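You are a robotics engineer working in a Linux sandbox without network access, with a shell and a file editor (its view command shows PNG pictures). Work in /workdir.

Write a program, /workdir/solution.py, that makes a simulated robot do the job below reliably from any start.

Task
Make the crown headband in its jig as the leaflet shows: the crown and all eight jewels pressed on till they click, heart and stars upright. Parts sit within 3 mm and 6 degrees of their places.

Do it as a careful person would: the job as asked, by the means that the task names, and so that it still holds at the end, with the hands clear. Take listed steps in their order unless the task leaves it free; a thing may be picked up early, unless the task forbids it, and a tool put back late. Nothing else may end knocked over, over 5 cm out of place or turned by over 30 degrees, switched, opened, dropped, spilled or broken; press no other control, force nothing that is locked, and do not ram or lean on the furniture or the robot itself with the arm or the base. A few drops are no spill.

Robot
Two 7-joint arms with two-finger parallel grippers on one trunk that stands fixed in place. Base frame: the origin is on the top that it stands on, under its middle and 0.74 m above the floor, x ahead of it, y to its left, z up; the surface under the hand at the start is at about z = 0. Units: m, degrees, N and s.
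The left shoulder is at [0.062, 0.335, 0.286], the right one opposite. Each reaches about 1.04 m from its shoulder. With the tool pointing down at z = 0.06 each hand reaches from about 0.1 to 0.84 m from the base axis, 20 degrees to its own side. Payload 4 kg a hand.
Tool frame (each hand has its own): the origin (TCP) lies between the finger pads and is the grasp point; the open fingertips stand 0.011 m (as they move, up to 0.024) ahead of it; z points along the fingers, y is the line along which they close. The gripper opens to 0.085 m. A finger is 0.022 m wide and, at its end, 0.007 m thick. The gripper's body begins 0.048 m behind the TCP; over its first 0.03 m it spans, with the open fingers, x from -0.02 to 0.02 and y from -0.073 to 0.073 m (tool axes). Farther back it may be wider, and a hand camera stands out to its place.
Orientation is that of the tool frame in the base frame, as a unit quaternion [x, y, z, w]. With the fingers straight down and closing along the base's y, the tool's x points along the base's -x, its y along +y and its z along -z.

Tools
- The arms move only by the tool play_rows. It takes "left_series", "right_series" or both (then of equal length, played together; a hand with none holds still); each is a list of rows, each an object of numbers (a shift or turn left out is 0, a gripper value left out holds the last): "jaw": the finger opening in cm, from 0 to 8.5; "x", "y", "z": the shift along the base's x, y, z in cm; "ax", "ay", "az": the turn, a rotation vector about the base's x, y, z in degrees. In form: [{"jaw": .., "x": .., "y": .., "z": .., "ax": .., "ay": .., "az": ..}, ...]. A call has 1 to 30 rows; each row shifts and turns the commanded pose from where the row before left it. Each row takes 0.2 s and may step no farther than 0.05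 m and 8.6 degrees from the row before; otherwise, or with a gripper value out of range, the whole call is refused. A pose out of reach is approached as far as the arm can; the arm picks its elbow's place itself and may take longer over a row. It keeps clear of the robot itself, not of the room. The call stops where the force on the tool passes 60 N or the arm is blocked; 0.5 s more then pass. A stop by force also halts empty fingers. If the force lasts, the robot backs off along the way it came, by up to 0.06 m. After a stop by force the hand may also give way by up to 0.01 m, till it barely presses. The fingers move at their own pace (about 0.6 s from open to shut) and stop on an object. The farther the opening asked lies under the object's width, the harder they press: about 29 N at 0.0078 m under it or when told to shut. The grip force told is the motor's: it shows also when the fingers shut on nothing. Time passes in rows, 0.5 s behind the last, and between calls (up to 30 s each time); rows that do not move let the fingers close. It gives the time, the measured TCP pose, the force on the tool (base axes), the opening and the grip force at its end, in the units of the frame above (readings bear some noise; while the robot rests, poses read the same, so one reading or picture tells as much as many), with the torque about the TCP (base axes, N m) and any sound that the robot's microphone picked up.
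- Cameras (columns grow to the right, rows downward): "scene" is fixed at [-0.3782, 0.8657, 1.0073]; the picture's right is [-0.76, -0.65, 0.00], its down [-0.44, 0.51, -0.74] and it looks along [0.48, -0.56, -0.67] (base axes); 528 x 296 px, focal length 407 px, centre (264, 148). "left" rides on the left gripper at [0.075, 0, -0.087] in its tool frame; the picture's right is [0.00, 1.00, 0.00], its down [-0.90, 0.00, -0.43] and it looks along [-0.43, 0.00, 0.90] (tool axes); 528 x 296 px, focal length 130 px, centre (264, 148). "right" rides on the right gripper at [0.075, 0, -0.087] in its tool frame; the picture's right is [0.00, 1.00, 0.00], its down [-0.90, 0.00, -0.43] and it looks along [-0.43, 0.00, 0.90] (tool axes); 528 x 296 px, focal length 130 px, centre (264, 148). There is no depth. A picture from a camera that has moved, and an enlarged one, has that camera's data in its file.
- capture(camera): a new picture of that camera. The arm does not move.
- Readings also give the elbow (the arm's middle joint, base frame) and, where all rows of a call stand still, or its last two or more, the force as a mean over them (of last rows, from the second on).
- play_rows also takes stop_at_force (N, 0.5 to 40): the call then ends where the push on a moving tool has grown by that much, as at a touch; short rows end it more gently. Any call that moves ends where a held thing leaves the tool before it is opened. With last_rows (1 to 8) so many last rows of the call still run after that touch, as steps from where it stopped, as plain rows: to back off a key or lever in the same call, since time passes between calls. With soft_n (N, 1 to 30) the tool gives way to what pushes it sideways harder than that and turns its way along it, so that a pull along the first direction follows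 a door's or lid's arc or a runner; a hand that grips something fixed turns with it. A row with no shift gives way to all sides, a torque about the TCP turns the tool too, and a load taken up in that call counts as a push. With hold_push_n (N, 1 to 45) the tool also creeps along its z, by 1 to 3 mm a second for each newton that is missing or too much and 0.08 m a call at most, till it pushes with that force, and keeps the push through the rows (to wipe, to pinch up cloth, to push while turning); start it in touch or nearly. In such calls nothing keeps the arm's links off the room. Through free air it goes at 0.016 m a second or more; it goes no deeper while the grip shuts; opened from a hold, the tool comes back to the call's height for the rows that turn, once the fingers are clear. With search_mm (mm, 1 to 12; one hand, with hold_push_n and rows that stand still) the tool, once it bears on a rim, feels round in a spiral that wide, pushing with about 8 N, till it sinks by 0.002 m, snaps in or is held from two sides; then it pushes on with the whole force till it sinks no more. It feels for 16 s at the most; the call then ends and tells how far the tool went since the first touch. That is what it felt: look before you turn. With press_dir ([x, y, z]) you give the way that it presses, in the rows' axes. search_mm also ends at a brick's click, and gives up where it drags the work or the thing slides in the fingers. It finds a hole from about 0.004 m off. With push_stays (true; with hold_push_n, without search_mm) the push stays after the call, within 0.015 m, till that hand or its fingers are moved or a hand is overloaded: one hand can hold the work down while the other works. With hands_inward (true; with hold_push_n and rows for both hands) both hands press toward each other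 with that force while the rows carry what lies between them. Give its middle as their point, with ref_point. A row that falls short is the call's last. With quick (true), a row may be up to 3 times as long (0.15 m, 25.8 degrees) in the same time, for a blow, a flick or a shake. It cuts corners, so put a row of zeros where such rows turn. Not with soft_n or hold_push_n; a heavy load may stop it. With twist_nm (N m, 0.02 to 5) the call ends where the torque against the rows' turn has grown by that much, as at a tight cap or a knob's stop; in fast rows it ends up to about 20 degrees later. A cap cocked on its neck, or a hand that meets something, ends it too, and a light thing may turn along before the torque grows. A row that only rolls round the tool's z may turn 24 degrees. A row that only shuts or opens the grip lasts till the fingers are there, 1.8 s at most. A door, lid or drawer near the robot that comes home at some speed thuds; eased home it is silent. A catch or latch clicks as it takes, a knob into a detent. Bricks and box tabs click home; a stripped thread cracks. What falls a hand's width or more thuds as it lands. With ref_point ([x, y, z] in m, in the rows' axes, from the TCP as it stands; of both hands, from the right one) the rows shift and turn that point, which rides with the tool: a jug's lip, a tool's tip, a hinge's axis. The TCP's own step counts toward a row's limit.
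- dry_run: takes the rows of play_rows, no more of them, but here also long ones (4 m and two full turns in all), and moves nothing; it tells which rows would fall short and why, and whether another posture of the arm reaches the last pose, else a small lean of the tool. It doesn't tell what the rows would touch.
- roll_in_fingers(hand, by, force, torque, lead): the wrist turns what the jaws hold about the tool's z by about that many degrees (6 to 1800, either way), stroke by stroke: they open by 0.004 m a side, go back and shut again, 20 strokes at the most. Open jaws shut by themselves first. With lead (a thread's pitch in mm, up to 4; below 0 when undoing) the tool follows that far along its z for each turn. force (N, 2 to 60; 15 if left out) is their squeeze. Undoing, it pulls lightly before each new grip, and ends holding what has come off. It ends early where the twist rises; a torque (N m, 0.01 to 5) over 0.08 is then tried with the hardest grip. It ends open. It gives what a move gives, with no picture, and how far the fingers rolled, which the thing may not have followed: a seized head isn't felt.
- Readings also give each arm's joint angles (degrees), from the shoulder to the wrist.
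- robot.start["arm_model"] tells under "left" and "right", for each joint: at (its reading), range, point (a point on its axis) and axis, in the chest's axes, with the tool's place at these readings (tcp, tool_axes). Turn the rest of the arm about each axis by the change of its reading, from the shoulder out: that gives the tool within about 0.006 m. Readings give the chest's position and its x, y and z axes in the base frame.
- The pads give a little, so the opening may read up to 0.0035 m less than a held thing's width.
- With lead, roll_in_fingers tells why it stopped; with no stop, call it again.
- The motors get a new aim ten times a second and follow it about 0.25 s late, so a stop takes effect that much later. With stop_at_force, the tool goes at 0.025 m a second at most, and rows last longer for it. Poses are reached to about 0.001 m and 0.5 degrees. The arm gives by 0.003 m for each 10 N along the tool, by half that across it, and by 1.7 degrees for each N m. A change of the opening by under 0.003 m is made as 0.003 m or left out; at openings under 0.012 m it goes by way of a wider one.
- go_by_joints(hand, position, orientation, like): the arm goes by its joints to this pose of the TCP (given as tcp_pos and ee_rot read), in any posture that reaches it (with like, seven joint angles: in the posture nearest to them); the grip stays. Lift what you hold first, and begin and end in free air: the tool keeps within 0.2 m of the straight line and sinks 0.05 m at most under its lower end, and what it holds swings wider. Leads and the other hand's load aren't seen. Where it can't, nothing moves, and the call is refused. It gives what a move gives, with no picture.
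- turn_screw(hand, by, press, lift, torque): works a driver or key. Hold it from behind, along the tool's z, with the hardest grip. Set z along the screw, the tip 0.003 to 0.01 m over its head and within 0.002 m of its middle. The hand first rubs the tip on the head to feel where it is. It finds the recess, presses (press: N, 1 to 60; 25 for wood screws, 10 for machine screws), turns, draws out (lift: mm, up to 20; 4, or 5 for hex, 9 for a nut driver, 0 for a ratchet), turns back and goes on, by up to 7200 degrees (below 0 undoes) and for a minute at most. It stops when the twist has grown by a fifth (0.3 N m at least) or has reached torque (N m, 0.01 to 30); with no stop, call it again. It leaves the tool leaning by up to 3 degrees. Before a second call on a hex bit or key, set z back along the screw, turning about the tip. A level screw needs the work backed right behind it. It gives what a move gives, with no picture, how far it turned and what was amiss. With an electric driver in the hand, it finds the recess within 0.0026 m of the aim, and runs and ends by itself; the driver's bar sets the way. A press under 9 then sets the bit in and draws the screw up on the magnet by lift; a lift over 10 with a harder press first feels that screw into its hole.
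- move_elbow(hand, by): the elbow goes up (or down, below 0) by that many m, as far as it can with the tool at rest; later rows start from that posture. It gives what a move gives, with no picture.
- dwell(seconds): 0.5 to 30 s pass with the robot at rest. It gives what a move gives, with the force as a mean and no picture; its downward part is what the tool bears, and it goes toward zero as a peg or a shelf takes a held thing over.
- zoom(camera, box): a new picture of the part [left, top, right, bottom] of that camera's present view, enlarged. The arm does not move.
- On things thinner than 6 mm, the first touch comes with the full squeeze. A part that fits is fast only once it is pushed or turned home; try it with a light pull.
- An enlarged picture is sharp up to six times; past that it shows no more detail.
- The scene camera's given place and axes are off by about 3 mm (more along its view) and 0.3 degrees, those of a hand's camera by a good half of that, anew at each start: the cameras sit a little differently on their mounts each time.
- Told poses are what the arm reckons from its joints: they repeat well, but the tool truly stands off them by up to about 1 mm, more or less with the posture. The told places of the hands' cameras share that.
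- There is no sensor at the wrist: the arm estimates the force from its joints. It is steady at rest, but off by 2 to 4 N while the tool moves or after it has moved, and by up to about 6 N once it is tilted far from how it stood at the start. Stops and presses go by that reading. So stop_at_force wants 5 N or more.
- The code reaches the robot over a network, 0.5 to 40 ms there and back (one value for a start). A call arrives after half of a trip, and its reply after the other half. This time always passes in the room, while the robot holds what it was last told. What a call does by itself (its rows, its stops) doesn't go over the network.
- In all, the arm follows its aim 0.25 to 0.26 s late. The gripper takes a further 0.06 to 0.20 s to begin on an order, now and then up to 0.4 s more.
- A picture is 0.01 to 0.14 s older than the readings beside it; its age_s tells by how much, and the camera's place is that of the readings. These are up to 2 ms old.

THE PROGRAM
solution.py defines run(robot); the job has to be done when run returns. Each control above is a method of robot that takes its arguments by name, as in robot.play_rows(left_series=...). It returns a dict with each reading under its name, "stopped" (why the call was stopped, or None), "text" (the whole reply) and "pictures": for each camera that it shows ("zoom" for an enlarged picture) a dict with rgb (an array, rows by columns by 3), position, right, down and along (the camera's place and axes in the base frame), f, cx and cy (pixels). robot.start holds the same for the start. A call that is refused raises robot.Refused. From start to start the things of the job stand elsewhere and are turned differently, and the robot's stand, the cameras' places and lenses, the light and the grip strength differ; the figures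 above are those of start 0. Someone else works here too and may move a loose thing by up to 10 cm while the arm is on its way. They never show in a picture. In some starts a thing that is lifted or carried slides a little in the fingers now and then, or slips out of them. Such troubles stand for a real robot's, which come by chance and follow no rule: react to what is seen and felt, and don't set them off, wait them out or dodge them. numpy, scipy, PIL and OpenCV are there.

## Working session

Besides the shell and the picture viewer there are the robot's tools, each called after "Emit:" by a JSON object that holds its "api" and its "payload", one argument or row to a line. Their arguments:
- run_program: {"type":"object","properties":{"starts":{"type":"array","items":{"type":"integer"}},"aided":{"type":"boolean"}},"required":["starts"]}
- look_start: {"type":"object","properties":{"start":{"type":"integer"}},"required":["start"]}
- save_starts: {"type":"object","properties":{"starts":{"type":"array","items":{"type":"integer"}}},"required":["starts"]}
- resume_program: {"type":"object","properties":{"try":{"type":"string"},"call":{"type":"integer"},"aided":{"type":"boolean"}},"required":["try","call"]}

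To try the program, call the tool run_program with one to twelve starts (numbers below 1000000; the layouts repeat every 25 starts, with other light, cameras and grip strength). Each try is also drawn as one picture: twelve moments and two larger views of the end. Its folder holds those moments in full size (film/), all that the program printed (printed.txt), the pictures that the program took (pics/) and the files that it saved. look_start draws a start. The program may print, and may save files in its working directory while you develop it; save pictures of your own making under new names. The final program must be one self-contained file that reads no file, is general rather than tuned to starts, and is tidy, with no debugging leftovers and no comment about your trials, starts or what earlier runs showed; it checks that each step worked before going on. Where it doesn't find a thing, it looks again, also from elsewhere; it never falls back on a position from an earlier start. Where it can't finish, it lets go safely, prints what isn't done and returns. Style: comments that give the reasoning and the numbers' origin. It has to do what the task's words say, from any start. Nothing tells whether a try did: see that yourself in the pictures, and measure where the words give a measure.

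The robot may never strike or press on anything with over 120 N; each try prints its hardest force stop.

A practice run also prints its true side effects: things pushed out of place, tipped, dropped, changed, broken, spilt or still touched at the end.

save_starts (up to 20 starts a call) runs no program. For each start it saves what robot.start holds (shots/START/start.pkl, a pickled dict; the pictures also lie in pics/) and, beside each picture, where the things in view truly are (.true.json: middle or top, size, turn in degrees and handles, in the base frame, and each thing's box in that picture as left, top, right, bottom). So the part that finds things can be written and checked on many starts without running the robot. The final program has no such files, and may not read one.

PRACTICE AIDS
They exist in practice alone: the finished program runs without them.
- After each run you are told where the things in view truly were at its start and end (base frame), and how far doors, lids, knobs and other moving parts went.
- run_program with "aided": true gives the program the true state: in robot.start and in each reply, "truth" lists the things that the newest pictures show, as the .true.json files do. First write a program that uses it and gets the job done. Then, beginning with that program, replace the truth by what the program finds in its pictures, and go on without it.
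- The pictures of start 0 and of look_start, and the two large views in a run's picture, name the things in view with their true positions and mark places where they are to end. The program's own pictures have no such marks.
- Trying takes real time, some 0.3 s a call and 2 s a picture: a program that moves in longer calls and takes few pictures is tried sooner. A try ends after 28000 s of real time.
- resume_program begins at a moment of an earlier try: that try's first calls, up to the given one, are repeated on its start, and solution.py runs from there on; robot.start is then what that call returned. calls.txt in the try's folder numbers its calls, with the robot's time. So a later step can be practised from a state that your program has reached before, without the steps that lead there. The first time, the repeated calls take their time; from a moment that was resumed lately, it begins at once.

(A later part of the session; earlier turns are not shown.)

Emit:
{"api": "run_program", "payload": {
  "starts": [100,101,102,103,104,105,106,107,108,109,110,111]
}}

```text
start 100: the program ran to its end; ended at 358 s after 345 calls; force stops 0; side effects: none; picture: runs/020_start100/film.png
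truly, at the start (base frame, m): gold crown middle [0.283, 0.426, 0.007], turned -109.0 degrees; red heart jewel middle [0.21, -0.09, 0.01], turned -35.0 degrees; blue star jewel middle [0.229, -0.02, 0.01], turned -46.0 degrees; blue star jewel middle [0.193, -0.157, 0.01], turned -80.0 degrees; green round jewel middle [0.142, -0.071, 0.01], turned -60.0 degrees; pink round jewel middle [0.235, -0.132, 0.01], turned -51.0 degrees; purple round jewel middle [0.254, -0.064, 0.01], turned -60.0 degrees; pink round jewel middle [0.167, -0.114, 0.01], turned -40.0 degrees; green round jewel middle [0.279, -0.107, 0.01], turned -60.0 degrees; leaflet middle [0.486, 0.293, 0.133], turned -88.0 degrees; jewel tray middle [0.21, -0.089, 0.005], turned -60.0 degrees; pink headband middle [0.148, 0.2, 0.016], turned -90.0 degrees
truly, at the end (base frame, m): gold crown middle [0.226, 0.202, 0.023], turned -89.0 degrees; red heart jewel middle [0.215, 0.202, 0.033], turned -89.0 degrees; blue star jewel middle [0.207, 0.233, 0.033], turned -18.0 degrees; blue star jewel middle [0.209, 0.172, 0.033], turned -89.0 degrees; green round jewel middle [0.229, 0.263, 0.033], turned -54.0 degrees; pink round jewel middle [0.249, 0.171, 0.033], turned -17.0 degrees; purple round jewel middle [0.261, 0.203, 0.033], turned -53.0 degrees; pink round jewel middle [0.247, 0.235, 0.033], turned -17.0 degrees; green round jewel middle [0.231, 0.143, 0.033], turned -54.0 degrees; pink headband middle [0.147, 0.2, 0.016], turned -88.0 degrees; jewel tray middle [0.21, -0.089, 0.005], turned -60.0 degrees; leaflet middle [0.486, 0.293, 0.133], turned -88.0 degrees
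The crown and all eight jewels have clicked into their places.

start 101: the program ran to its end; ended at 394 s after 355 calls; force stops 0; side effects: none; picture: runs/020_start101/film.png
truly, at the start (base frame, m): gold crown middle [0.161, -0.157, 0.008], turned 65.0 degrees; red heart jewel middle [0.414, -0.499, 0.01], turned -49.0 degrees; blue star jewel middle [0.449, -0.435, 0.01], turned -60.0 degrees; blue star jewel middle [0.382, -0.56, 0.01], turned -94.0 degrees; green round jewel middle [0.352, -0.464, 0.01], turned -74.0 degrees; pink round jewel middle [0.428, -0.546, 0.01], turned -65.0 degrees; purple round jewel middle [0.462, -0.484, 0.01], turned -74.0 degrees; pink round jewel middle [0.366, -0.512, 0.01], turned -54.0 degrees; green round jewel middle [0.476, -0.532, 0.01], turned -74.0 degrees; leaflet middle [0.544, -0.16, 0.133], turned -57.0 degrees; jewel tray middle [0.414, -0.498, 0.005], turned -74.0 degrees; pink headband middle [0.246, -0.32, 0.016], turned -45.0 degrees
truly, at the end (base frame, m): gold crown middle [0.304, -0.267, 0.023], turned -47.0 degrees; red heart jewel middle [0.296, -0.274, 0.033], turned -48.0 degrees; blue star jewel middle [0.311, -0.301, 0.033], turned -45.0 degrees; blue star jewel middle [0.271, -0.257, 0.033], turned -48.0 degrees; green round jewel middle [0.267, -0.22, 0.033], turned -11.0 degrees; pink round jewel middle [0.299, -0.228, 0.033], turned -12.0 degrees; purple round jewel middle [0.33, -0.243, 0.033], turned -46.0 degrees; pink round jewel middle [0.342, -0.275, 0.033], turned -11.0 degrees; green round jewel middle [0.348, -0.308, 0.033], turned -48.0 degrees; pink headband middle [0.246, -0.32, 0.016], turned -47.0 degrees; leaflet middle [0.544, -0.16,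 0.133], turned -57.0 degrees; jewel tray middle [0.414, -0.498, 0.005], turned -74.0 degrees
Trouble: the red heart has moved
The crown and all eight jewels have clicked into their places.

start 102: the program ran to its end; ended at 463 s after 450 calls; force stops 0; side effects: none; picture: runs/020_start102/film.png
truly, at the start (base frame, m): gold crown middle [0.13, 0.114, 0.016], turned -22.0 degrees; red heart jewel middle [0.223, -0.292, 0.01], turned -61.0 degrees; blue star jewel middle [0.271, -0.238, 0.01], turned -72.0 degrees; pink round jewel middle [0.228, -0.342, 0.01], turned -77.0 degrees; purple round jewel middle [0.274, -0.288, 0.01], turned -86.0 degrees; green round jewel middle [0.278, -0.338, 0.01], turned -86.0 degrees; leaflet middle [0.487, -0.086, 0.133], turned -94.0 degrees
truly, at the end (base frame, m): gold crown middle [0.227, -0.102, 0.023], turned -91.0 degrees; red heart jewel middle [0.217, -0.102, 0.033], turned -90.0 degrees; blue star jewel middle [0.209, -0.131, 0.033], turned -89.0 degrees; blue star jewel middle [0.21, -0.073, 0.033], turned -161.0 degrees; green round jewel middle [0.23, -0.162, 0.033], turned -92.0 degrees; pink round jewel middle [0.25, -0.07, 0.033], turned -56.0 degrees; purple round jewel middle [0.263, -0.103, 0.033], turned -90.0 degrees; pink round jewel middle [0.249, -0.134, 0.033], turned -54.0 degrees; green round jewel middle [0.233, -0.042, 0.033], turned -93.0 degrees; pink headband middle [0.148, -0.101, 0.016], turned -91.0 degrees; jewel tray middle [0.224, -0.292, 0.005], turned -86.0 degrees; leaflet middle [0.487, -0.086, 0.133], turned -94.0 degrees
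The crown and all eight jewels have clicked into their places.

start 103: the program ran to its end; ended at 341 s after 343 calls; force stops 0; side effects: none; picture: runs/020_start103/film.png
truly, at the start (base frame, m): gold crown middle [0.216, 0.278, 0.011], turned -55.0 degrees; red heart jewel middle [0.161, -0.144, 0.01], turned -60.0 degrees; blue star jewel middle [0.209, -0.089, 0.01], turned -71.0 degrees; purple round jewel middle [0.212, -0.139, 0.01], turned -85.0 degrees; green round jewel middle [0.216, -0.189, 0.01], turned -85.0 degrees; leaflet middle [0.473, 0.051, 0.133], turned -83.0 degrees; pink headband middle [0.148, 0.1, 0.016], turned -90.0 degrees; jewel tray middle [0.162, -0.144, 0.005], turned -85.0 degrees
truly, at the end (base frame, m): gold crown middle [0.227, 0.101, 0.023], turned -90.0 degrees; red heart jewel middle [0.217, 0.101, 0.033], turned -90.0 degrees; blue star jewel middle [0.21, 0.071, 0.033], turned -89.0 degrees; blue star jewel middle [0.21, 0.131, 0.033], turned -91.0 degrees; green round jewel middle [0.232, 0.041, 0.033], turned -56.0 degrees; pink round jewel middle [0.25, 0.133, 0.033], turned -54.0 degrees; purple round jewel middle [0.263, 0.101, 0.033], turned -53.0 degrees; pink round jewel middle [0.25, 0.069, 0.033], turned -18.0 degrees; green round jewel middle [0.232, 0.161, 0.033], turned -55.0 degrees; pink headband middle [0.148, 0.1, 0.016], turned -90.0 degrees; leaflet middle [0.473, 0.051, 0.133], turned -83.0 degrees; jewel tray middle [0.16, -0.147, 0.005], turned -85.0 degrees
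The crown and all eight jewels have clicked into their places.

start 104: the program ran to its end; ended at 356 s after 338 calls; force stops 0; side effects: none; picture: runs/020_start104/film.png
truly, at the start (base frame, m): gold crown middle [0.168, -0.132, 0.007], turned -114.0 degrees; red heart jewel middle [0.4, -0.527, 0.01], turned -48.0 degrees; blue star jewel middle [0.436, -0.464, 0.01], turned -59.0 degrees; blue star jewel middle [0.369, -0.589, 0.01], turned -93.0 degrees; green round jewel middle [0.339, -0.493, 0.01], turned -73.0 degrees; pink round jewel middle [0.415, -0.574, 0.01], turned -64.0 degrees; purple round jewel middle [0.449, -0.512, 0.01], turned -73.0 degrees; pink round jewel middle [0.353, -0.541, 0.01], turned -53.0 degrees; green round jewel middle [0.463, -0.56, 0.01], turned -73.0 degrees; jewel tray middle [0.401, -0.527, 0.005], turned -73.0 degrees; leaflet middle [0.552, -0.2, 0.133], turned -32.0 degrees; pink headband middle [0.246, -0.32, 0.016], turned -45.0 degrees
truly, at the end (base frame, m): gold crown middle [0.303, -0.264, 0.023], turned -45.0 degrees; red heart jewel middle [0.295, -0.272, 0.033], turned -46.0 degrees; blue star jewel middle [0.312, -0.298, 0.033], turned -44.0 degrees; blue star jewel middle [0.269, -0.255, 0.033], turned -46.0 degrees; green round jewel middle [0.348, -0.304, 0.033], turned -47.0 degrees; pink round jewel middle [0.296, -0.225, 0.033], turned -9.0 degrees; purple round jewel middle [0.328, -0.239, 0.033], turned -8.0 degrees; pink round jewel middle [0.341, -0.271, 0.033], turned -9.0 degrees; green round jewel middle [0.264, -0.218, 0.033], turned -12.0 degrees; pink headband middle [0.247, -0.319, 0.016], turned -45.0 degrees; leaflet middle [0.552, -0.2, 0.133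], turned -32.0 degrees; jewel tray middle [0.401, -0.527, 0.005], turned -73.0 degrees
The crown and all eight jewels have clicked into their places.

start 105: the program ran to its end; ended at 84 s after 90 calls; force stops 0; side effects: none; picture: runs/020_start105/film.png
truly, at the start (base frame, m): gold crown middle [0.095, -0.177, 0.017], turned 137.0 degrees; red heart jewel middle [0.353, -0.561, 0.01], turned -16.0 degrees; blue star jewel middle [0.35, -0.489, 0.01], turned -27.0 degrees; blue star jewel middle [0.359, -0.63, 0.01], turned -61.0 degrees; green round jewel middle [0.283, -0.565, 0.01], turned -41.0 degrees; pink round jewel middle [0.391, -0.593, 0.01], turned -32.0 degrees; purple round jewel middle [0.387, -0.523, 0.01], turned -41.0 degrees; pink round jewel middle [0.321, -0.598, 0.01], turned -21.0 degrees; green round jewel middle [0.424, -0.556, 0.01], turned -41.0 degrees; leaflet middle [0.497, -0.171, 0.133], turned -43.0 degrees; jewel tray middle [0.354, -0.56, 0.005], turned -41.0 degrees
truly, at the end (base frame, m): gold crown middle [0.095, -0.177, 0.017], turned 137.0 degrees; red heart jewel middle [0.353, -0.561, 0.01], turned -16.0 degrees; blue star jewel middle [0.35, -0.489, 0.01], turned -27.0 degrees; blue star jewel middle [0.359, -0.63, 0.01], turned -61.0 degrees; green round jewel middle [0.283, -0.565, 0.01], turned -41.0 degrees; pink round jewel middle [0.391, -0.593, 0.01], turned -32.0 degrees; pink round jewel middle [0.321, -0.598, 0.01], turned -21.0 degrees; green round jewel middle [0.424, -0.556, 0.01], turned -41.0 degrees; pink headband middle [0.246, -0.32, 0.016], turned -45.0 degrees; jewel tray middle [0.354, -0.56, 0.005], turned -41.0 degrees; leaflet middle [0.497, -0.171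, 0.133], turned -43.0 degrees
Trouble: it found no way there; nothing moved
Trouble: it found no way there; nothing moved
Trouble: it found no way there; nothing moved
Trouble: it found no way there; nothing moved
Trouble: it found no way there; nothing moved
Trouble: it found no way there; nothing moved
Trouble: it found no way there; nothing moved
Trouble: it found no way there; nothing moved
Not done: crown, red heart, blue star, blue star, purple round jewel, pink round jewel, pink round jewel, green round jewel, green round jewel

start 106: the program ran to its end; ended at 385 s after 360 calls; force stops 0; side effects: none; picture: runs/020_start106/film.png
truly, at the start (base frame, m): gold crown middle [0.201, 0.299, 0.014], turned -52.0 degrees; red heart jewel middle [0.22, -0.153, 0.01], turned -38.0 degrees; blue star jewel middle [0.243, -0.084, 0.01], turned -49.0 degrees; blue star jewel middle [0.2, -0.219, 0.01], turned -83.0 degrees; pink round jewel middle [0.243, -0.196, 0.01], turned -54.0 degrees; purple round jewel middle [0.265, -0.129, 0.01], turned -63.0 degrees; green round jewel middle [0.288, -0.173, 0.01], turned -63.0 degrees; leaflet middle [0.427, 0.218, 0.133], turned -83.0 degrees; pink headband middle [0.148, 0.1, 0.016], turned -90.0 degrees; jewel tray middle [0.22, -0.152, 0.005], turned -63.0 degrees
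truly, at the end (base frame, m): gold crown middle [0.227, 0.096, 0.023], turned -92.0 degrees; red heart jewel middle [0.216, 0.096, 0.033], turned -90.0 degrees; blue star jewel middle [0.209, 0.128, 0.033], turned -19.0 degrees; blue star jewel middle [0.208, 0.067, 0.033], turned -91.0 degrees; green round jewel middle [0.229, 0.036, 0.033], turned -57.0 degrees; pink round jewel middle [0.25, 0.127, 0.033], turned -19.0 degrees; purple round jewel middle [0.262, 0.095, 0.033], turned -57.0 degrees; pink round jewel middle [0.248, 0.063, 0.033], turned -20.0 degrees; green round jewel middle [0.233, 0.156, 0.033], turned -55.0 degrees; pink headband middle [0.148, 0.099, 0.016], turned -92.0 degrees; jewel tray middle [0.22, -0.152, 0.005], turned -63.0 degrees; leaflet middle [0.427, 0.218, 0.133], turned -83.0 degrees
Trouble: the hand was stopped on its way
The crown and all eight jewels have clicked into their places.

start 107: the program ran to its end; ended at 360 s after 342 calls; force stops 0; side effects: none; picture: runs/020_start107/film.png
truly, at the start (base frame, m): gold crown middle [0.132, -0.17, 0.014], turned 42.0 degrees; red heart jewel middle [0.396, -0.502, 0.01], turned -33.0 degrees; blue star jewel middle [0.413, -0.431, 0.01], turned -44.0 degrees; blue star jewel middle [0.381, -0.57, 0.01], turned -78.0 degrees; green round jewel middle [0.327, -0.485, 0.01], turned -58.0 degrees; pink round jewel middle [0.423, -0.543, 0.01], turned -49.0 degrees; purple round jewel middle [0.439, -0.475, 0.01], turned -58.0 degrees; pink round jewel middle [0.354, -0.527, 0.01], turned -38.0 degrees; green round jewel middle [0.465, -0.517, 0.01], turned -58.0 degrees; leaflet middle [0.443, -0.105, 0.133], turned -34.0 degrees; jewel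 tray middle [0.396, -0.501, 0.005], turned -58.0 degrees
truly, at the end (base frame, m): gold crown middle [0.302, -0.264, 0.023], turned -46.0 degrees; red heart jewel middle [0.294, -0.271, 0.033], turned -45.0 degrees; blue star jewel middle [0.267, -0.254, 0.033], turned 26.0 degrees; blue star jewel middle [0.31, -0.297, 0.033], turned -45.0 degrees; green round jewel middle [0.347, -0.304, 0.033], turned -9.0 degrees; pink round jewel middle [0.34, -0.271, 0.033], turned -11.0 degrees; purple round jewel middle [0.327, -0.239, 0.033], turned -12.0 degrees; pink round jewel middle [0.296, -0.225, 0.033], turned 26.0 degrees; green round jewel middle [0.263, -0.218, 0.033], turned -8.0 degrees; pink headband middle [0.246, -0.319, 0.016], turned -45.0 degrees; leaflet middle [0.443, -0.105, 0.133], turned -34.0 degrees; jewel tray middle [0.396, -0.501, 0.005], turned -58.0 degrees
The crown and all eight jewels have clicked into their places.

start 108: the program ran to its end; ended at 352 s after 341 calls; force stops 0; side effects: none; picture: runs/020_start108/film.png
truly, at the start (base frame, m): gold crown middle [0.171, -0.167, 0.008], turned 60.0 degrees; red heart jewel middle [0.417, -0.555, 0.01], turned -30.0 degrees; blue star jewel middle [0.43, -0.484, 0.01], turned -41.0 degrees; blue star jewel middle [0.407, -0.624, 0.01], turned -75.0 degrees; green round jewel middle [0.348, -0.542, 0.01], turned -55.0 degrees; pink round jewel middle [0.447, -0.595, 0.01], turned -46.0 degrees; purple round jewel middle [0.458, -0.525, 0.01], turned -55.0 degrees; pink round jewel middle [0.377, -0.583, 0.01], turned -35.0 degrees; green round jewel middle [0.487, -0.566, 0.01], turned -55.0 degrees; leaflet middle [0.457, -0.12, 0.133], turned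 -36.0 degrees; jewel tray middle [0.418, -0.554, 0.005], turned -55.0 degrees; pink headband middle [0.246, -0.32, 0.016], turned -45.0 degrees
truly, at the end (base frame, m): gold crown middle [0.304, -0.265, 0.023], turned -47.0 degrees; red heart jewel middle [0.296, -0.273, 0.033], turned -46.0 degrees; blue star jewel middle [0.312, -0.299, 0.033], turned -46.0 degrees; blue star jewel middle [0.269, -0.255, 0.033], turned 25.0 degrees; green round jewel middle [0.266, -0.219, 0.033], turned 25.0 degrees; pink round jewel middle [0.342, -0.273, 0.033], turned -11.0 degrees; purple round jewel middle [0.329, -0.241, 0.033], turned -11.0 degrees; pink round jewel middle [0.298, -0.227, 0.033], turned 26.0 degrees; green round jewel middle [0.348, -0.306, 0.033], turned -12.0 degrees; pink headband middle [0.247, -0.32, 0.016], turned -46.0 degrees; leaflet middle [0.457, -0.12, 0.133], turned -36.0 degrees; jewel tray middle [0.418, -0.554, 0.005], turned -55.0 degrees
The crown and all eight jewels have clicked into their places.

start 109: the program ran to its end; ended at 732 s after 640 calls; force stops 0; side effects: none; picture: runs/020_start109/film.png
truly, at the start (base frame, m): gold crown middle [0.113, -0.138, 0.019], turned 122.0 degrees; red heart jewel middle [0.364, -0.524, 0.01], turned 7.0 degrees; blue star jewel middle [0.332, -0.459, 0.01], turned -4.0 degrees; blue star jewel middle [0.397, -0.585, 0.01], turned -38.0 degrees; green round jewel middle [0.301, -0.555, 0.01], turned -18.0 degrees; pink round jewel middle [0.412, -0.538, 0.01], turned -9.0 degrees; purple round jewel middle [0.38, -0.475, 0.01], turned -18.0 degrees; pink round jewel middle [0.349, -0.571, 0.01], turned 2.0 degrees; green round jewel middle [0.427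, -0.491, 0.01], turned -18.0 degrees; leaflet middle [0.356, -0.063, 0.133], turned -40.0 degrees; jewel tray middle [0.364, -0.523, 0.005], turned -18.0 degrees; pink headband middle [0.246, -0.32, 0.016], turned -45.0 degrees
truly, at the end (base frame, m): gold crown middle [0.305, -0.266, 0.023], turned -47.0 degrees; red heart jewel middle [0.297, -0.274, 0.033], turned -47.0 degrees; blue star jewel middle [0.311, -0.3, 0.033], turned 27.0 degrees; blue star jewel middle [0.27, -0.256, 0.033], turned 25.0 degrees; green round jewel middle [0.267, -0.22, 0.033], turned 60.0 degrees; pink round jewel middle [0.343, -0.275, 0.033], turned 25.0 degrees; purple round jewel middle [0.33, -0.242, 0.033], turned 26.0 degrees; pink round jewel middle [0.299, -0.228, 0.033], turned 63.0 degrees; green round jewel middle [0.349, -0.307, 0.033], turned 24.0 degrees; pink headband middle [0.247, -0.32, 0.016], turned -47.0 degrees; leaflet middle [0.356, -0.063, 0.133], turned -40.0 degrees; jewel tray middle [0.364, -0.523, 0.005], turned -18.0 degrees
Trouble: the crown did not click
The crown and all eight jewels have clicked into their places.

start 110: the program ran to its end; ended at 342 s after 335 calls; force stops 0; side effects: none; picture: runs/020_start110/film.png
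truly, at the start (base frame, m): gold crown middle [0.19, -0.091, 0.007], turned -42.0 degrees; red heart jewel middle [0.39, -0.525, 0.01], turned 6.0 degrees; blue star jewel middle [0.359, -0.459, 0.01], turned -5.0 degrees; blue star jewel middle [0.421, -0.587, 0.01], turned -39.0 degrees; green round jewel middle [0.326, -0.555, 0.01], turned -19.0 degrees; pink round jewel middle [0.437, -0.541, 0.01], turned -10.0 degrees; purple round jewel middle [0.406, -0.477, 0.01], turned -19.0 degrees; pink round jewel middle [0.373, -0.571, 0.01], turned 1.0 degrees; green round jewel middle [0.453, -0.494, 0.01], turned -19.0 degrees; leaflet middle [0.375, -0.026, 0.133], turned -43.0 degrees; jewel tray middle [0.39, -0.524, 0.005], turned -19.0 degrees; pink headband middle [0.246, -0.32, 0.016], turned -45.0 degrees
truly, at the end (base frame, m): gold crown middle [0.305, -0.268, 0.023], turned -48.0 degrees; red heart jewel middle [0.297, -0.275, 0.033], turned -48.0 degrees; blue star jewel middle [0.311, -0.302, 0.033], turned 26.0 degrees; blue star jewel middle [0.271, -0.257, 0.033], turned 24.0 degrees; green round jewel middle [0.349, -0.31, 0.033], turned 23.0 degrees; pink round jewel middle [0.3, -0.229, 0.033], turned 23.0 degrees; purple round jewel middle [0.332, -0.244, 0.033], turned 23.0 degrees; pink round jewel middle [0.343, -0.277, 0.033], turned 59.0 degrees; green round jewel middle [0.268, -0.221, 0.033], turned 25.0 degrees; pink headband middle [0.247, -0.321, 0.016], turned -48.0 degrees; jewel tray middle [0.39, -0.524, 0.005], turned -19.0 degrees; leaflet middle [0.375, -0.026, 0.133], turned -43.0 degrees
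The crown and all eight jewels have clicked into their places.

start 111: the program ran to its end; ended at 357 s after 346 calls; force stops 0; side effects: none; picture: runs/020_start111/film.png
truly, at the start (base frame, m): gold crown middle [0.124, -0.185, 0.013], turned 5.0 degrees; red heart jewel middle [0.441, -0.525, 0.01], turned -9.0 degrees; blue star jewel middle [0.429, -0.454, 0.01], turned -20.0 degrees; blue star jewel middle [0.456, -0.593, 0.01], turned -54.0 degrees; green round jewel middle [0.372, -0.537, 0.01], turned -34.0 degrees; pink round jewel middle [0.483, -0.553, 0.01], turned -25.0 degrees; purple round jewel middle [0.47, -0.483, 0.01], turned -34.0 degrees; pink round jewel middle [0.413, -0.566, 0.01], turned -14.0 degrees; green round jewel middle [0.511, -0.511, 0.01], turned -34.0 degrees; jewel tray middle [0.442, -0.524, 0.005], turned -34.0 degrees; leaflet middle [0.478, -0.203, 0.133], turned -47.0 degrees; pink headband middle [0.246, -0.32, 0.016], turned -45.0 degrees
truly, at the end (base frame, m): gold crown middle [0.304, -0.267, 0.023], turned -47.0 degrees; red heart jewel middle [0.297, -0.275, 0.033], turned -46.0 degrees; blue star jewel middle [0.311, -0.301, 0.033], turned 27.0 degrees; blue star jewel middle [0.27, -0.257, 0.033], turned 23.0 degrees; green round jewel middle [0.267, -0.22, 0.033], turned 25.0 degrees; pink round jewel middle [0.343, -0.276, 0.033], turned 24.0 degrees; purple round jewel middle [0.33, -0.243, 0.033], turned -13.0 degrees; pink round jewel middle [0.299, -0.229, 0.033], turned 25.0 degrees; green round jewel middle [0.348, -0.309, 0.033], turned -11.0 degrees; pink headband middle [0.246, -0.321, 0.016], turned -47.0 degrees; leaflet middle [0.478, -0.203, 0.133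], turned -47.0 degrees; jewel tray middle [0.442, -0.524, 0.005], turned -34.0 degrees
The crown and all eight jewels have clicked into their places.
```

```bash
cd /workdir && python3 my/sum.py 020 | cut -c1-700; cat runs/020_start105/log.txt | cut -c1-260 | head -30; tail -5 runs/020_start105/calls.txt | cut -c1-400
```

```text
100 cro r3/7 ok-0.1 | red r0/0 ok-0.1 | blu r0/0 ok-0.1 | blu r0/9 ok-0.3 | pur r0/0 ok-0.6 | pin r0/3 ok-0.4 | pin r0/3 slip[0.1,0.3,-0.0][0,0,-4] slip[0.4,0.2,-0.5][0,0,4] ok-0.2 | gre r0/0 ok-0.3 | gre r0/0 ok-0.4
101 cro l1/0 ok-0.2 | red r0/3 q0.0@pick T:the red heart has moved | red r0/3 ok-1.1 | blu r0/6 ok-0.8 | blu r0/0 ok-0.7 | pur r0/0 ok-1.8 | pin r0/0 ok-0.9 | pin r0/0 ok-0.7 | gre r0/3 ok-1.1 | gre r0/0 slip[0.1,0.1,-0.0][0,0,3] slip[-0.8,-0.1,-1.2][0,0,-3] ok-1.4
102 cro l3/12 slip[-0.6,0.7,-0.6][1,1,1] ok-0.7 | red l0/0 MISS2.3 MISS2.1 MISS2.1 MISS2.4 MISS2.4 MISS5.6 MISS5.2 ok1.1 | blu l0/0 ok-1.1 | blu l0/0 MISS1.8 ok0.5 | pur l0/0 slip[0.7,-0.3,-1.1][0,0,-3] ok-0.4 | pin l0/0 ok0.9 | pin l0/0 slip[-0.2,-0.7,-0.0][0,0,3] slip[0.7,0.0,-0.9][0,0,-3] ok0.3 | gre l0/0 slip[0.1,-0.0,-0.0][0,0,3] MISS1.8 MISS1.9 slip[0.5,0.4,-0.8][0,0,4] ok0.8 | gre l0/0 ok-0.1
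103 cro r0/8 ok0. | red l0/0 slip[-0.1,-0.7,0.0][0,0,0] ok-0.4 | blu l0/0 ok-0.3 | blu l0/0 ok-0.6 | pur l0/0 ok-0.4 | pin l0/0 ok-0.2 | pin l0/0 ok0. | gre l0/3 ok-0. | gre l0/0 slip[-0.0,0.6,-0.0][0,0,1] ok-4.1
104 cro l0/6 ok-0. | red r0/3 ok-0.6 | blu r0/6 slip[0.4,-0.6,-0.0][0,0,0] ok-0.7 | blu r0/0 ok-0.5 | pur r0/0 ok-0.7 | pin r0/0 ok-0.4 | pin r0/0 ok-0.6 | gre r0/3 slip[0.0,-0.1,-0.0][0,0,-4] slip[0.3,0.4,-0.6][0,0,7] ok-1. | gre r0/0 ok-0.8
105 cro l4/21 T:it found no way there; nothing moved | cro l4/21 T:it found no way there; nothing moved | cro l4/21 T:it found no way there; nothing moved | cro l4/21 T:it found no way there; nothing moved | cro l4/21 T:it found no way there; nothing moved | cro l4/21 T:it found no way there; nothing moved | cro l4/21 T:it found no way there; nothing moved | cro l4/21 T:it found no way there; nothing moved
106 cro r0/10 ok0.1 | red l0/0 !![0.2183, 0.0905, 0.0804] ['stopped (left hand): th T:the hand was stopped on its way | red l0/0 slip[-1.1,-2.9,0.0][0,0,-5] ok-0.1 | blu l0/0 ok-0.7 | blu l0/0 ok-0.4 | pur l0/0 ok-0.4 | pin l0/0 ok-0.4 | pin l0/0 ok-0.2 | gre l0/0 ok-0.3 | gre l0/0 ok-0.3
107 cro l1/12 ok-0.4 | red r0/3 ok-0.4 | blu r0/6 ok-0.8 | blu r0/0 ok-0.4 | pur r0/0 ok-0.6 | pin r0/0 ok-0.3 | pin r0/0 ok-0.4 | gre r0/3 ok-0.4 | gre r0/0 ok-0.5
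108 cro l1/1 ok0.2 | red r0/3 ok-0.6 | blu r0/6 ok-0.7 | blu r0/0 ok-1. | pur r0/0 ok-1. | pin r0/0 ok-0.7 | pin r0/0 slip[-0.3,0.6,-0.0][0,0,0] ok-0.6 | gre r0/3 slip[-0.8,0.2,-0.0][0,0,4] ok-0.4 | gre r0/0 ok-0.8
109 cro l4/14 slip[0.4,1.0,0.3][0,0,1] MISS5.8 MISS6.5 MISS0.2 MISS-1.3 slip[0.0,0.3,3.1][0,-1,0] MISS5.9 MISS1.6 MISS-1.4 slip[0.7,0.1,3.8][0,-1,0] MISS4.5 slip[-0.1,0.1,1.8][1,-2,0] MISS4. slip[-0.3,-0.0,3.2][1,-3,0] MISS0.8 MISS-2.3 slip[1.2,0.4,4.2][0,-1,0] MISS7.1 MISS7.7 MISS8.1 MISS8.8 MISS2.6 MISS-0.6 slip[3.0,2.3,4.9][-6,0,0] MISS9.3 MISS9.5 T:the crown did not click !!["stopped in row 13 (left hand): the force on the  | cro l0/14 ok0.1 | red r0/3 ok-1.2 | blu r0/6 ok-1.3 | blu r0/0 ok-1.4 | pur r0/0 ok-2.3 | pin r0/0 slip[0.1,-0.7,-0.0][0,0,2] ok-1.1 | pin r0/0 ok-2. | gre r0/3 ok-2.3 | gre r0/0 ok-2.
110 cro l2/5 ok0.2 | red r0/3 ok-0.6 | blu r0/6 ok-0.8 | blu r0/0 ok-0.6 | pur r0/0 ok-0.5 | pin r0/0 ok-0.5 | pin r0/0 slip[-0.1,0.6,-0.0][0,0,1] ok-0.5 | gre r0/3 slip[0.0,-0.1,-0.0][0,0,4] ok-0.2 | gre r0/0 ok-0.5
111 cro l0/10 ok0.3 | red r0/3 ok-0.5 | blu r0/6 ok-0.6 | blu r0/0 slip[0.5,0.8,-0.0][0,0,0] ok-0.8 | pur r0/0 slip[0.3,0.5,-1.2][0,0,3] ok-2.1 | pin r0/0 ok-0.3 | pin r0/0 ok-0.4 | gre r0/3 ok-0.6 | gre r0/0 ok-0.7
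survey leaflet [ 435.9 -239.7    0. ] yaw -43.0 tilt 0.0 tab [ 291. -276.   20.] yaw -48.0 tilt 0.0 mounts ['[ 0.61 -0.32 -1.1 ] [-0.07  0.13  0.02]', '[ 0.41 -0.24 -2.87] [0.06 0.09 0.06]']
== crown t=9.1 [  95. -176.   18.] yaw 140.0 tilt 0.0
  plan left across 4 tool [ 140.4 -197.8   31. ] yaw 172.1 tilt 0.0 spin 0 gap [35, 52]
  tab [ 287.4 -278.    20.2] yaw -45.2 tilt 0.0
   match 0.81 [  95. -176.   18.] yaw 138.0 tilt 0.0
   fit#0 sight crown n=1 q=0.73 d=[-1.4   0.86  3.43] [-19.49  -4.85  -1.99] | [  95.5 -177.6   21.4] yaw 136.9 tilt 20.1
  plan left across 4 tool [ 141.4 -208.1   36. ] yaw 172.1 tilt 21.0 spin 0 gap [12, 45]
 TROUBLE pick Refused('it found no way there; nothing moved') t=51.1
  let go
== crown t=53.6 [  95.4 -174.    18. ] yaw 140.0 tilt 0.0
  plan left across 4 tool [ 140.9 -195.9   31. ] yaw 172.1 tilt 0.0 spin 0 gap [37, 52]
   match 0.82 [  95.4 -176.    18. ] yaw 138.0 tilt 0.0
   fit#1 sight crown n=1 q=0.73 d=[-0.94  1.3   3.61] [-19.68  -4.77  -2.02] | [  95.3 -177.6   21.6] yaw 136.8 tilt 20.2
  plan left across 4 tool [ 141.1 -208.2   36.3] yaw 172.0 tilt 21.1 spin 0 gap [11, 45]
 TROUBLE pick Refused('it found no way there; nothing moved') t=55.4
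  let go
== crown t=57.9 [  95.4 -174.    18. ] yaw 140.0 tilt 0.0
  plan left across 4 tool [ 140.9 -195.9   31. ] yaw 172.1 tilt 0.0 spin 0 gap [37, 52]
   match 0.82 [  95.4 -176.    18. ] yaw 138.0 tilt 0.0
   fit#2 sight crown n=1 q=0.74 d=[-0.99  1.32  3.77] [-19.77  -5.11  -1.92] | [  95.3 -177.7   21.8] yaw 137.0 tilt 20.4
  plan left across 4 tool [ 141.2 -208.2   36.1] yaw 172.2 tilt 21.4 spin 0 gap [11, 45]
 TROUBLE pick Refused('it found no way there; nothing moved') t=59.6
  let go
== crown t=62.1 [  95.4 -174.    18. ] yaw 140.0 tilt 0.0
  plan left across 4 tool [ 140.9 -195.9   31. ] yaw 172.1 tilt 0.0 spin 0 gap [37, 52]
   match 0.82 [  95.4 -176.    18. ] yaw 138.0 tilt 0.0
   fit#3 sight crown n=1 q=0.75 d=[-0.98  1.35  3.95] [-19.66  -5.23  -1.95] | [  95.2 -177.7   21.9] yaw 137.0 tilt 20.3
  plan left across 4 tool [ 141.2 -208.3   36.2] yaw 172.2 tilt 21.4 spin 0 gap [12, 45]
 TROUBLE pick Refused('it found no way there; nothing moved') t=63.8
  let go
78 80.6 s zoom
79 80.8 s zoom
80 82.0 s play_rows
81 83.1 s play_rows
82 84.5 s play_rows
```

```bash
cd /workdir && grep -v "      aim" runs/020_start109/log.txt | cut -c1-200 | head -75; grep -B8 -A6 "stopped on its way" runs/020_start106/log.txt | cut -c1-260
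```

```text
survey leaflet [ 299.3 -137.9    0. ] yaw -40.0 tilt 0.0 tab [ 288. -273.   20.] yaw -42.0 tilt 0.0 mounts ['[ 0.2  -0.69 -3.27] [ 0.04 -0.23  0.04]', '[ 1.15  2.24 -1.  ] [ 0.04 -0.01 -0.03]']
== crown t=8.1 [ 112. -137.   18.] yaw 130.0 tilt 0.0
  plan left across 2 tool [ 128.5 -157.2   29.5] yaw 145.8 tilt 0.0 spin 0 gap [31, 47]
  tab [ 286.9 -277.8   19.2] yaw -44.9 tilt 0.0
   match 0.80 [ 114. -139.   18.] yaw 120.0 tilt 0.0
   fit#0 sight crown n=1 q=0.94 d=[ 1.03 -1.55  5.65] [11.13 -8.31  2.69] | [ 114.8 -137.3   23.7] yaw 121.9 tilt 13.9
  plan left across 4 tool [ 153.7 -171.9   26.6] yaw 154.3 tilt 13.9 spin 0 gap [43, 52]
   fit#1 pick crown n=2 q=0.88 d=[-0.16 -0.25 -0.07] [-0.34 -0.22  0.18] | [ 115.1 -137.3   23.5] yaw 122.0 tilt 13.8
   fit#2 pick crown n=1 q=0.86 d=[-0.03 -0.1   0.11] [-0.14  0.01  0.05] | [ 115.2 -137.3   23.6] yaw 122.1 tilt 13.6
   fit#3 pick crown n=3 q=0.87 d=[-0.1  -0.04 -0.24] [-0.01  0.16 -0.02] | [ 115.1 -137.4   23.3] yaw 122.0 tilt 13.7
   fit#4 pick crown n=1 q=0.95 d=[-0.07  0.02  0.02] [-0.04 -0.05  0.09] | [ 115.2 -137.5   23.3] yaw 122.1 tilt 13.6
   fit#5 check_hold crown n=2 q=0.96 d=[0.39 0.97 0.28] [ 0.15 -0.47  1.29] | [ 114.2 -137.6   23.8] yaw 123.2 tilt 14.1
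  picked w 59.7/60.5 grip 29.8
   fit#6 check_hold crown n=2 q=0.92 d=[ 0.1   0.03 -0.18] [ 0.02  0.21 -0.09] | [ 299.8 -264.9   42. ] yaw -45.0 tilt 0.2
    home [ 255.8 -239.2   39.9] q [ 71.   54.3   0.3  69.7  -0.6  56.  -56.4]
    PRESS False [-0.1  0.2  5.8]
   fit#7 check_hold crown n=2 q=0.92 d=[-0.    0.12  0.1 ] [ 0.03 -0.06  0.05] | [ 299.4 -265.3   42.4] yaw -45.0 tilt 0.2
    home [ 257.  -239.5   39.8] q [ 70.8  54.4   0.3  69.5  -0.7  56.2 -56.2]
    PRESS False [-0.6 -1.1  6.5]
   fit#8 check_hold crown n=2 q=0.92 d=[-0.04  0.05 -0.01] [ 0.03 -0.01  0.09] | [ 299.9 -266.    42.2] yaw -45.0 tilt 0.1
    home [ 254.7 -238.9   39.8] q [ 71.   54.1   0.3  69.7  -0.7  56.3 -56.4]
    PRESS False [-0.4 -0.1  0.2]
    home [ 254.3 -239.2   41. ] q [ 71.   54.6   0.4  70.2  -0.7  55.2 -56.4]
    PRESS False [ 0.4 -0.2 -1.3]
   fit#9 check_hold crown n=2 q=0.93 d=[0.01 0.28 3.14] [-0.5  -0.74  0.16] | [ 300.  -265.2   45. ] yaw -44.8 tilt 1.1
    home [ 256.6 -238.6   38.4] q [ 71.3  54.9   0.7  68.7  -0.5  57.3 -56.6]
    PRESS False [ 0.4 -0.5  5.9]
   fit#10 check_hold crown n=2 q=0.91 d=[0.02 0.02 0.26] [ 0.22 -0.11  0.06] | [ 299.6 -265.4   42.6] yaw -44.9 tilt 0.4
    home [ 254.9 -240.2   38.2] q [ 70.9  55.3   0.3  67.7  -0.9  58.3 -56.3]
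    PRESS False [ 0.5 -0.6  1.6]
    home [ 255.  -240.3   41.5] q [ 70.9  55.5   0.3  68.1  -0.9  57.6 -56.2]
    PRESS False [ 0.3 -0.2 -1.4]
   fit#11 check_hold crown n=2 q=0.91 d=[0.71 0.05 3.77] [ 0.4  -0.67 -0.35] | [ 299.4 -266.5   45.2] yaw -45.3 tilt 0.6
    home [ 254.9 -238.1   38.4] q [ 70.5  55.1   0.1  68.2  -1.3  58.  -56.2]
    PRESS False [ 0.3 -0.5  4.5]
   fit#12 check_hold crown n=2 q=0.92 d=[-0.11  0.05  1.82] [ 0.66 -1.72  0.13] | [ 298.9 -266.    43.8] yaw -44.9 tilt 2.0
    home [ 256.  -240.5   38.1] q [ 69.5  56.4  -0.6  65.4  -2.1  60.8 -55.2]
    PRESS False [0.  0.4 4. ]
   fit#13 check_hold crown n=2 q=0.90 d=[-0.33 -0.    3.18] [ 1.49 -3.19  0.11] | [ 298.5 -265.    44.9] yaw -44.9 tilt 3.6
    home [ 256.5 -239.7   38.1] q [ 67.3  58.3  -2.1  61.7  -3.7  65.2 -53.3]
    PRESS False [ 1.3 -0.6  0.8]
    home [ 256.8 -239.2   41.4] q [ 67.5  58.4  -1.9  61.8  -3.6  65.1 -53.6]
    PRESS False [ 0.4 -1.8 -2.3]
   fit#14 check_hold crown n=2 q=0.88 d=[1.17 0.38 4.16] [ 0.01 -0.78 -0.42] | [ 299.9 -265.7   44.9] yaw -45.3 tilt 0.9
    home [ 254.8 -241.7   37.8] q [ 67.4  58.5  -2.1  60.9  -4.   66.1 -53.8]
    PRESS False [ 0.1 -0.1  7.1]
   fit#15 check_hold crown n=2 q=0.90 d=[0.01 0.13 0.05] [0.13 0.11 0.08] | [ 299.2 -265.9   40.8] yaw -44.9 tilt 0.3
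    home [ 253.2 -240.2   38. ] q [ 67.3  58.4  -2.2  61.1  -4.1  66.1 -53.7]
    PRESS False [0.9 0.1 7.7]
   fit#16 check_hold crown n=2 q=0.88 d=[-0.02  0.04 -0.66] [-0.53  0.54  0.14] | [ 299.3 -266.2   39.8] yaw -44.7 tilt 0.7
    home [ 253.6 -238.    38.1] q [ 67.6  57.8  -1.9  62.3  -3.8  65.3 -54.1]
    PRESS False [0.5 0.1 8.1]
   fit#17 check_hold crown n=2 q=0.89 d=[ 0.03  0.17 -0.85] [-0.4   0.97  0.08] | [ 299.5 -265.3   39.6] yaw -44.7 tilt 1.0
    home [ 255.4 -237.3   37.8] q [ 68.1  57.1  -1.5  63.6  -3.3  63.6 -54.4]
    PRESS False [-0.1  0.5  8.8]
   fit#18 check_hold crown n=2 q=0.89 d=[ 0.05  0.07 -0.68] [-0.4   0.74  0.02] | [ 299.7 -265.8   40. ] yaw -44.9 tilt 0.7
    home [ 256.7 -238.8   37.6] q [ 68.7  57.6  -1.   62.9  -2.8  63.9 -55. ]
    PRESS False [ 0.6 -1.9  2.6]
    home [ 256.4 -239.9   39.6] q [ 68.7  57.7  -1.   63.5  -2.9  62.9 -55. ]
    PRESS False [ 0.3 -0.2 -0.6]
   fit#19 check_hold crown n=2 q=0.92 d=[2.99 2.31 4.89] [-5.92 -0.27  0.46] | [ 302.2 -266.1   45.7] yaw -44.4 tilt 5.9
    home [ 252.2 -240.6   33.1] q [ 72.6  59.4   1.6  59.1  -0.3  68.2 -58.6]
    PRESS False [0.2 0.2 9.3]
   fit#20 check_hold crown n=2 q=0.91 d=[-0.02  0.11 -0.03] [-0.11  0.1   0.12] | [ 299.5 -265.4   40.3] yaw -44.6 tilt 0.1
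    home [ 250.6 -239.1   33.2] q [ 72.8  59.1   1.8  59.7  -0.2  67.9 -59. ]
    PRESS False [-0.3  0.1  9.5]
 TROUBLE place Trouble('the crown did not click') t=311.4
   !! let_go 329.5 ["stopped in row 13 (left hand): the force on the tool changed by as much as was asked; the commanded pose now lies on the row's line, as far along as t"]
  let go
== crown t=354.5 [ 114.9 -137.8   18. ] yaw 120.0 tilt 0.0
  plan left across 2 tool [ 127.7 -160.6   29.5] yaw -44.2 tilt 0.0 spin 0 gap [35, 49]
  tab [ 287.4 -276.6   19.9] yaw -44.4 tilt 0.0
   match 0.65 [ 108.9 -133.8   18. ] yaw 120.0 tilt 0.0
   fit#21 sight crown n=1 q=0.95 d=[-5.93 -2.36  5.39] [10.98 -8.72  3.12] | [ 113.9 -137.8   23.4] yaw 122.3 tilt 14.0
  plan left across 0 tool [ 109.1 -142.7   33.6] yaw -57.7 tilt 14.0 spin 0 gap [37, 42]
  plan left across 0 tool [ 219.1 -152.1   29.3] yaw -38.0 tilt 0.0 spin 0 gap [36, 73]
   fit#10 pick red he n=2 q=1.00 d=[ 0.02 -0.03  0.09] [ 0.03 -0.    0.11] | [ 219.8 -151.2   12.2] yaw -37.9 tilt 0.1
   fit#11 pick red he n=1 q=1.00 d=[-0.04 -0.08  0.04] [-0.03  0.11 -0.02] | [ 219.7 -151.2   12.2] yaw -37.9 tilt 0.1
   fit#12 pick red he n=3 q=1.00 d=[0.03 0.02 0.13] [-0.01  0.02 -0.09] | [ 219.9 -151.2   12.4] yaw -38.0 tilt 0.1
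   fit#13 pick red he n=1 q=0.98 d=[-0.07  0.08 -0.06] [-0.15  0.11 -0.14] | [ 219.9 -151.1   12.4] yaw -38.1 tilt 0.1
   fit#14 check_hold red he n=1 q=0.90 d=[-0.2   0.17  0.  ] [-0.04  0.07  0.26] | [ 219.8 -150.9   12.3] yaw -37.7 tilt 0.1
  picked w 21.6/21.1 grip 43.7
   !! swing 118.7 [0.2183, 0.0905, 0.0804] ['stopped (left hand): the held thing left the tool; the commanded pose is now the measured one']
 TROUBLE place Trouble('the hand was stopped on its way') t=119.4
  let go
== red heart t=129.0 [234.  100.4  12.3] yaw -72.0 tilt 0.0
  plan left across 0 tool [232.9 100.   29.5] yaw -72.0 tilt 0.0 spin 0 gap [59, 73]
   match 0.63 [216.5  88.5  12.3] yaw -84.0 tilt 0.0
   fit#15 sight red he n=1 q=0.63 d=[3.38 1.88 6.15] [0.02 0.03 0.66] | [218.8  85.3  18.4] yaw -83.3 tilt 0.0
  plan left across 0 tool [217.6  85.2  35.6] yaw -83.3 tilt 0.0 spin 0 gap [67, 73]
```

```bash
cd /workdir && cat my/h.py | head -80; cat my/hh.sh; cat my/m.py; grep -n "go_by\|efus" runs/020_start105/calls.txt | head; ls runs/020_start105 runs/020_start105/pics | head -30
```

```text
# offline planning harness
import glob,pickle,sys,time,os
exec(''.join(open(f).read() for f in sorted(glob.glob('/workdir/src/p[1-5]*.py'))))
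from PIL import Image
exec(open('/workdir/my/truth.py').read())
np.set_printoptions(suppress=True,linewidth=200,precision=2)
class R: pass
def mv(self,goal,*a,**k):
    self.aim=self.tool=goal; q=self.joints_for(goal)
    if q is None: STAT['unreach']=STAT.get('unreach',0)+1
    else: self.joints=q
    return True
Arm.move=mv; Arm.swing_to=mv
_route=Job.route
def route(self,arm,goal,balls):
    st=_route(self,arm,goal,balls); js=[arm.joints if st[0] is arm.aim else arm.joints_for(st[0])]+[arm.joints_for(T) for T in st[1:]]
    path=[arm.tool_at(q) for a,b in zip(js,js[1:]) for q in np.linspace(a,b,40)]
    g=min(self.room.clearance(arm.body(arm.tool_at(q),q,balls)) for a,b in zip(js,js[1:]) for q in np.linspace(a,b,40)); STAT['gap']=min(STAT.get('gap',1),g)
    if len(st)>2: STAT['detour']=STAT.get('detour',0)+1
    if balls is not HAND_BALLS: STAT['carry']=max(STAT.get('carry',0),max(T[2,3] for T in path))
    o=self.arms[arm is self.arms[0]]
    def pts(a,q):
        L=a.links(q); e=apply(L[2],a.points[3]); w=apply(a.tool_at(q),(0,0,-WRIST_TO_TCP)); t=a.tool_at(q)
        return np.r_[np.linspace(a.shoulder,e,8)[2:],np.linspace(e,w,8),apply(t,HAND_BALLS[:,:3])]
    po=pts(o,o.joints); STAT['arms']=min(STAT.get('arms',1),min(np.linalg.norm(pts(arm,q)[:,None]-po,axis=2).min() for a,b in zip(js,js[1:]) for q in np.linspace(a,b,10)))
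    return st
Job.route=route
def sim(n,rng=None):
    global STAT; STAT={}
    r=R(); r.start=pickle.load(open(f'/workdir/shots/{n}/start.pkl','rb')); j=Job(r); T=truth(n)
    j.tab=true_tab(n); j.leaflet=true_leaf(n); j.room=Room(j.tab,j.leaflet,j.arms)
    for a in j.arms: a.move(shift(.275,np.copysign(.17,a.shoulder[1]),HIGH)@DOWN)
    crown=tp(T['gold crown'][0],.018) if 'gold crown' in T else flat(.094,-.122,.018,70)
    tray=tp(T['jewel tray'][0]) if 'jewel tray' in T else flat(.161,-.143,0,-85)
    offs=[(0,0),(-.05,.05),(.05,-.05),(0,.05),(.05,0),(-.05,0),(.05,.05),(-.05,-.05)]; out=[]
    def jit(P):
        if rng is None: return P
        for _ in range(100):
            a=rng.uniform(0,6.28); Q=shift(*(rng.uniform(.03,.1)*np.array([np.cos(a),np.sin(a)])))@P@turn('z',rng.uniform(-180,180))
            x,y=(inv(j.tab)@Q)[:2,3]
            if j.room.clearance(np.array([[*Q[:3,3],.07 if P is crown else .015]]))>0 and (abs(x)>(.14 if P is crown else .09) or y>.12) and y>-.25: return Q
        return P
    for k,(kind,xy) in enumerate([(CROWN,None)]+STEPS):
        place=None if xy is None else shift(xy[0]*MM,xy[1]*MM,SETTING)
        part=jit(crown if xy is None else tray@flat(*offs[k-1],kind.rest_z,25+(k>1)*17*k))
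        try:
            seat=j.seat(place); p=j.choose(kind,part,seat); a=p.arm; tool=seat@p.spin@p.hold
            j.take_over(a,[p.part@p.hold,tool])
            if not j.is_measured(kind,a,tool): j.travel(a,raised(tool,HOVER)); j.measured_from=(a,tool)
            j.travel(a,raised(p.part@p.hold,HOVER)); a.move(p.part@p.hold); under=kind.thick+(.007 if kind is CROWN else 0)
            a.move(raised(a.aim,max(.02,CARRY_Z+under-p.part[2,3]))); j.travel(a,raised(tool,CARRY_Z+under-seat[2,3]),p.hand()); a.move(raised(tool,HOVER))
            out.append(f"{a.side[0]}{kind.grips.index(p.grip)}/{180-tilt_of(tool):.0f}/{min(j.room.clearance(a.body(X,a.joints_for(X))) for X in (p.part@p.hold,tool))*1000:.0f}")
        except Trouble as e: out.append('!'+str(e)[:9]+str((part[:2,3]*1000).round()))
        if place is None: j.crown=seat
        else: j.done.append((kind,place))
    print(n,*out,{k:round(float(v),3) for k,v in STAT.items()},flush=True)
if __name__=='__main__':
    seed=int(sys.argv[1])
    for n in (map(int,sys.argv[2:]) if sys.argv[2:] else range(25)): sim(n,np.random.default_rng(seed*100+n) if seed else None)
export OMP_NUM_THREADS=1; cd /workdir; (python3 my/h.py $1 $(seq 0 12) > /tmp/h0 2>&1 & python3 my/h.py $1 $(seq 13 24) > /tmp/h1 2>&1; wait); cat /tmp/h0 /tmp/h1
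import sys,glob
from PIL import Image, ImageDraw
out=sys.argv[1]; cols=int(sys.argv[2]); fs=sys.argv[3:]
ims=[Image.open(f).convert('RGB') for f in fs]
w=max(i.width for i in ims); h=max(i.height for i in ims)
M=Image.new('RGB',(w*cols,h*((len(ims)+cols-1)//cols)))
for i,(im,f) in enumerate(zip(ims,fs)):
    ImageDraw.Draw(im).text((3,3),f.split('/')[-1],fill=(255,255,0)); M.paste(im,(w*(i%cols),h*(i//cols)))
M.save(out)
12:12 21.2 s go_by_joints
15:15 33.8 s go_by_joints
24:24 45.0 s go_by_joints
26:26 50.4 s go_by_joints
33:33 54.6 s go_by_joints
40:40 58.9 s go_by_joints
47:47 63.1 s go_by_joints
54:54 67.3 s go_by_joints
61:61 71.5 s go_by_joints
68:68 75.7 s go_by_joints
runs/020_start105:
calls.txt
film
film.png
fits.pkl
log.txt
pics
printed.txt
solution.py

runs/020_start105/pics:
000_left.json
000_left.png
000_right.json
000_right.png
000_scene.json
000_scene.png
006_zoom.json
006_zoom.png
007_zoom.json
007_zoom.png
008_left.json
008_left.png
009_right.json
009_right.png
010_zoom.json
010_zoom.png
011_zoom.json
011_zoom.png
022_zoom.json
```

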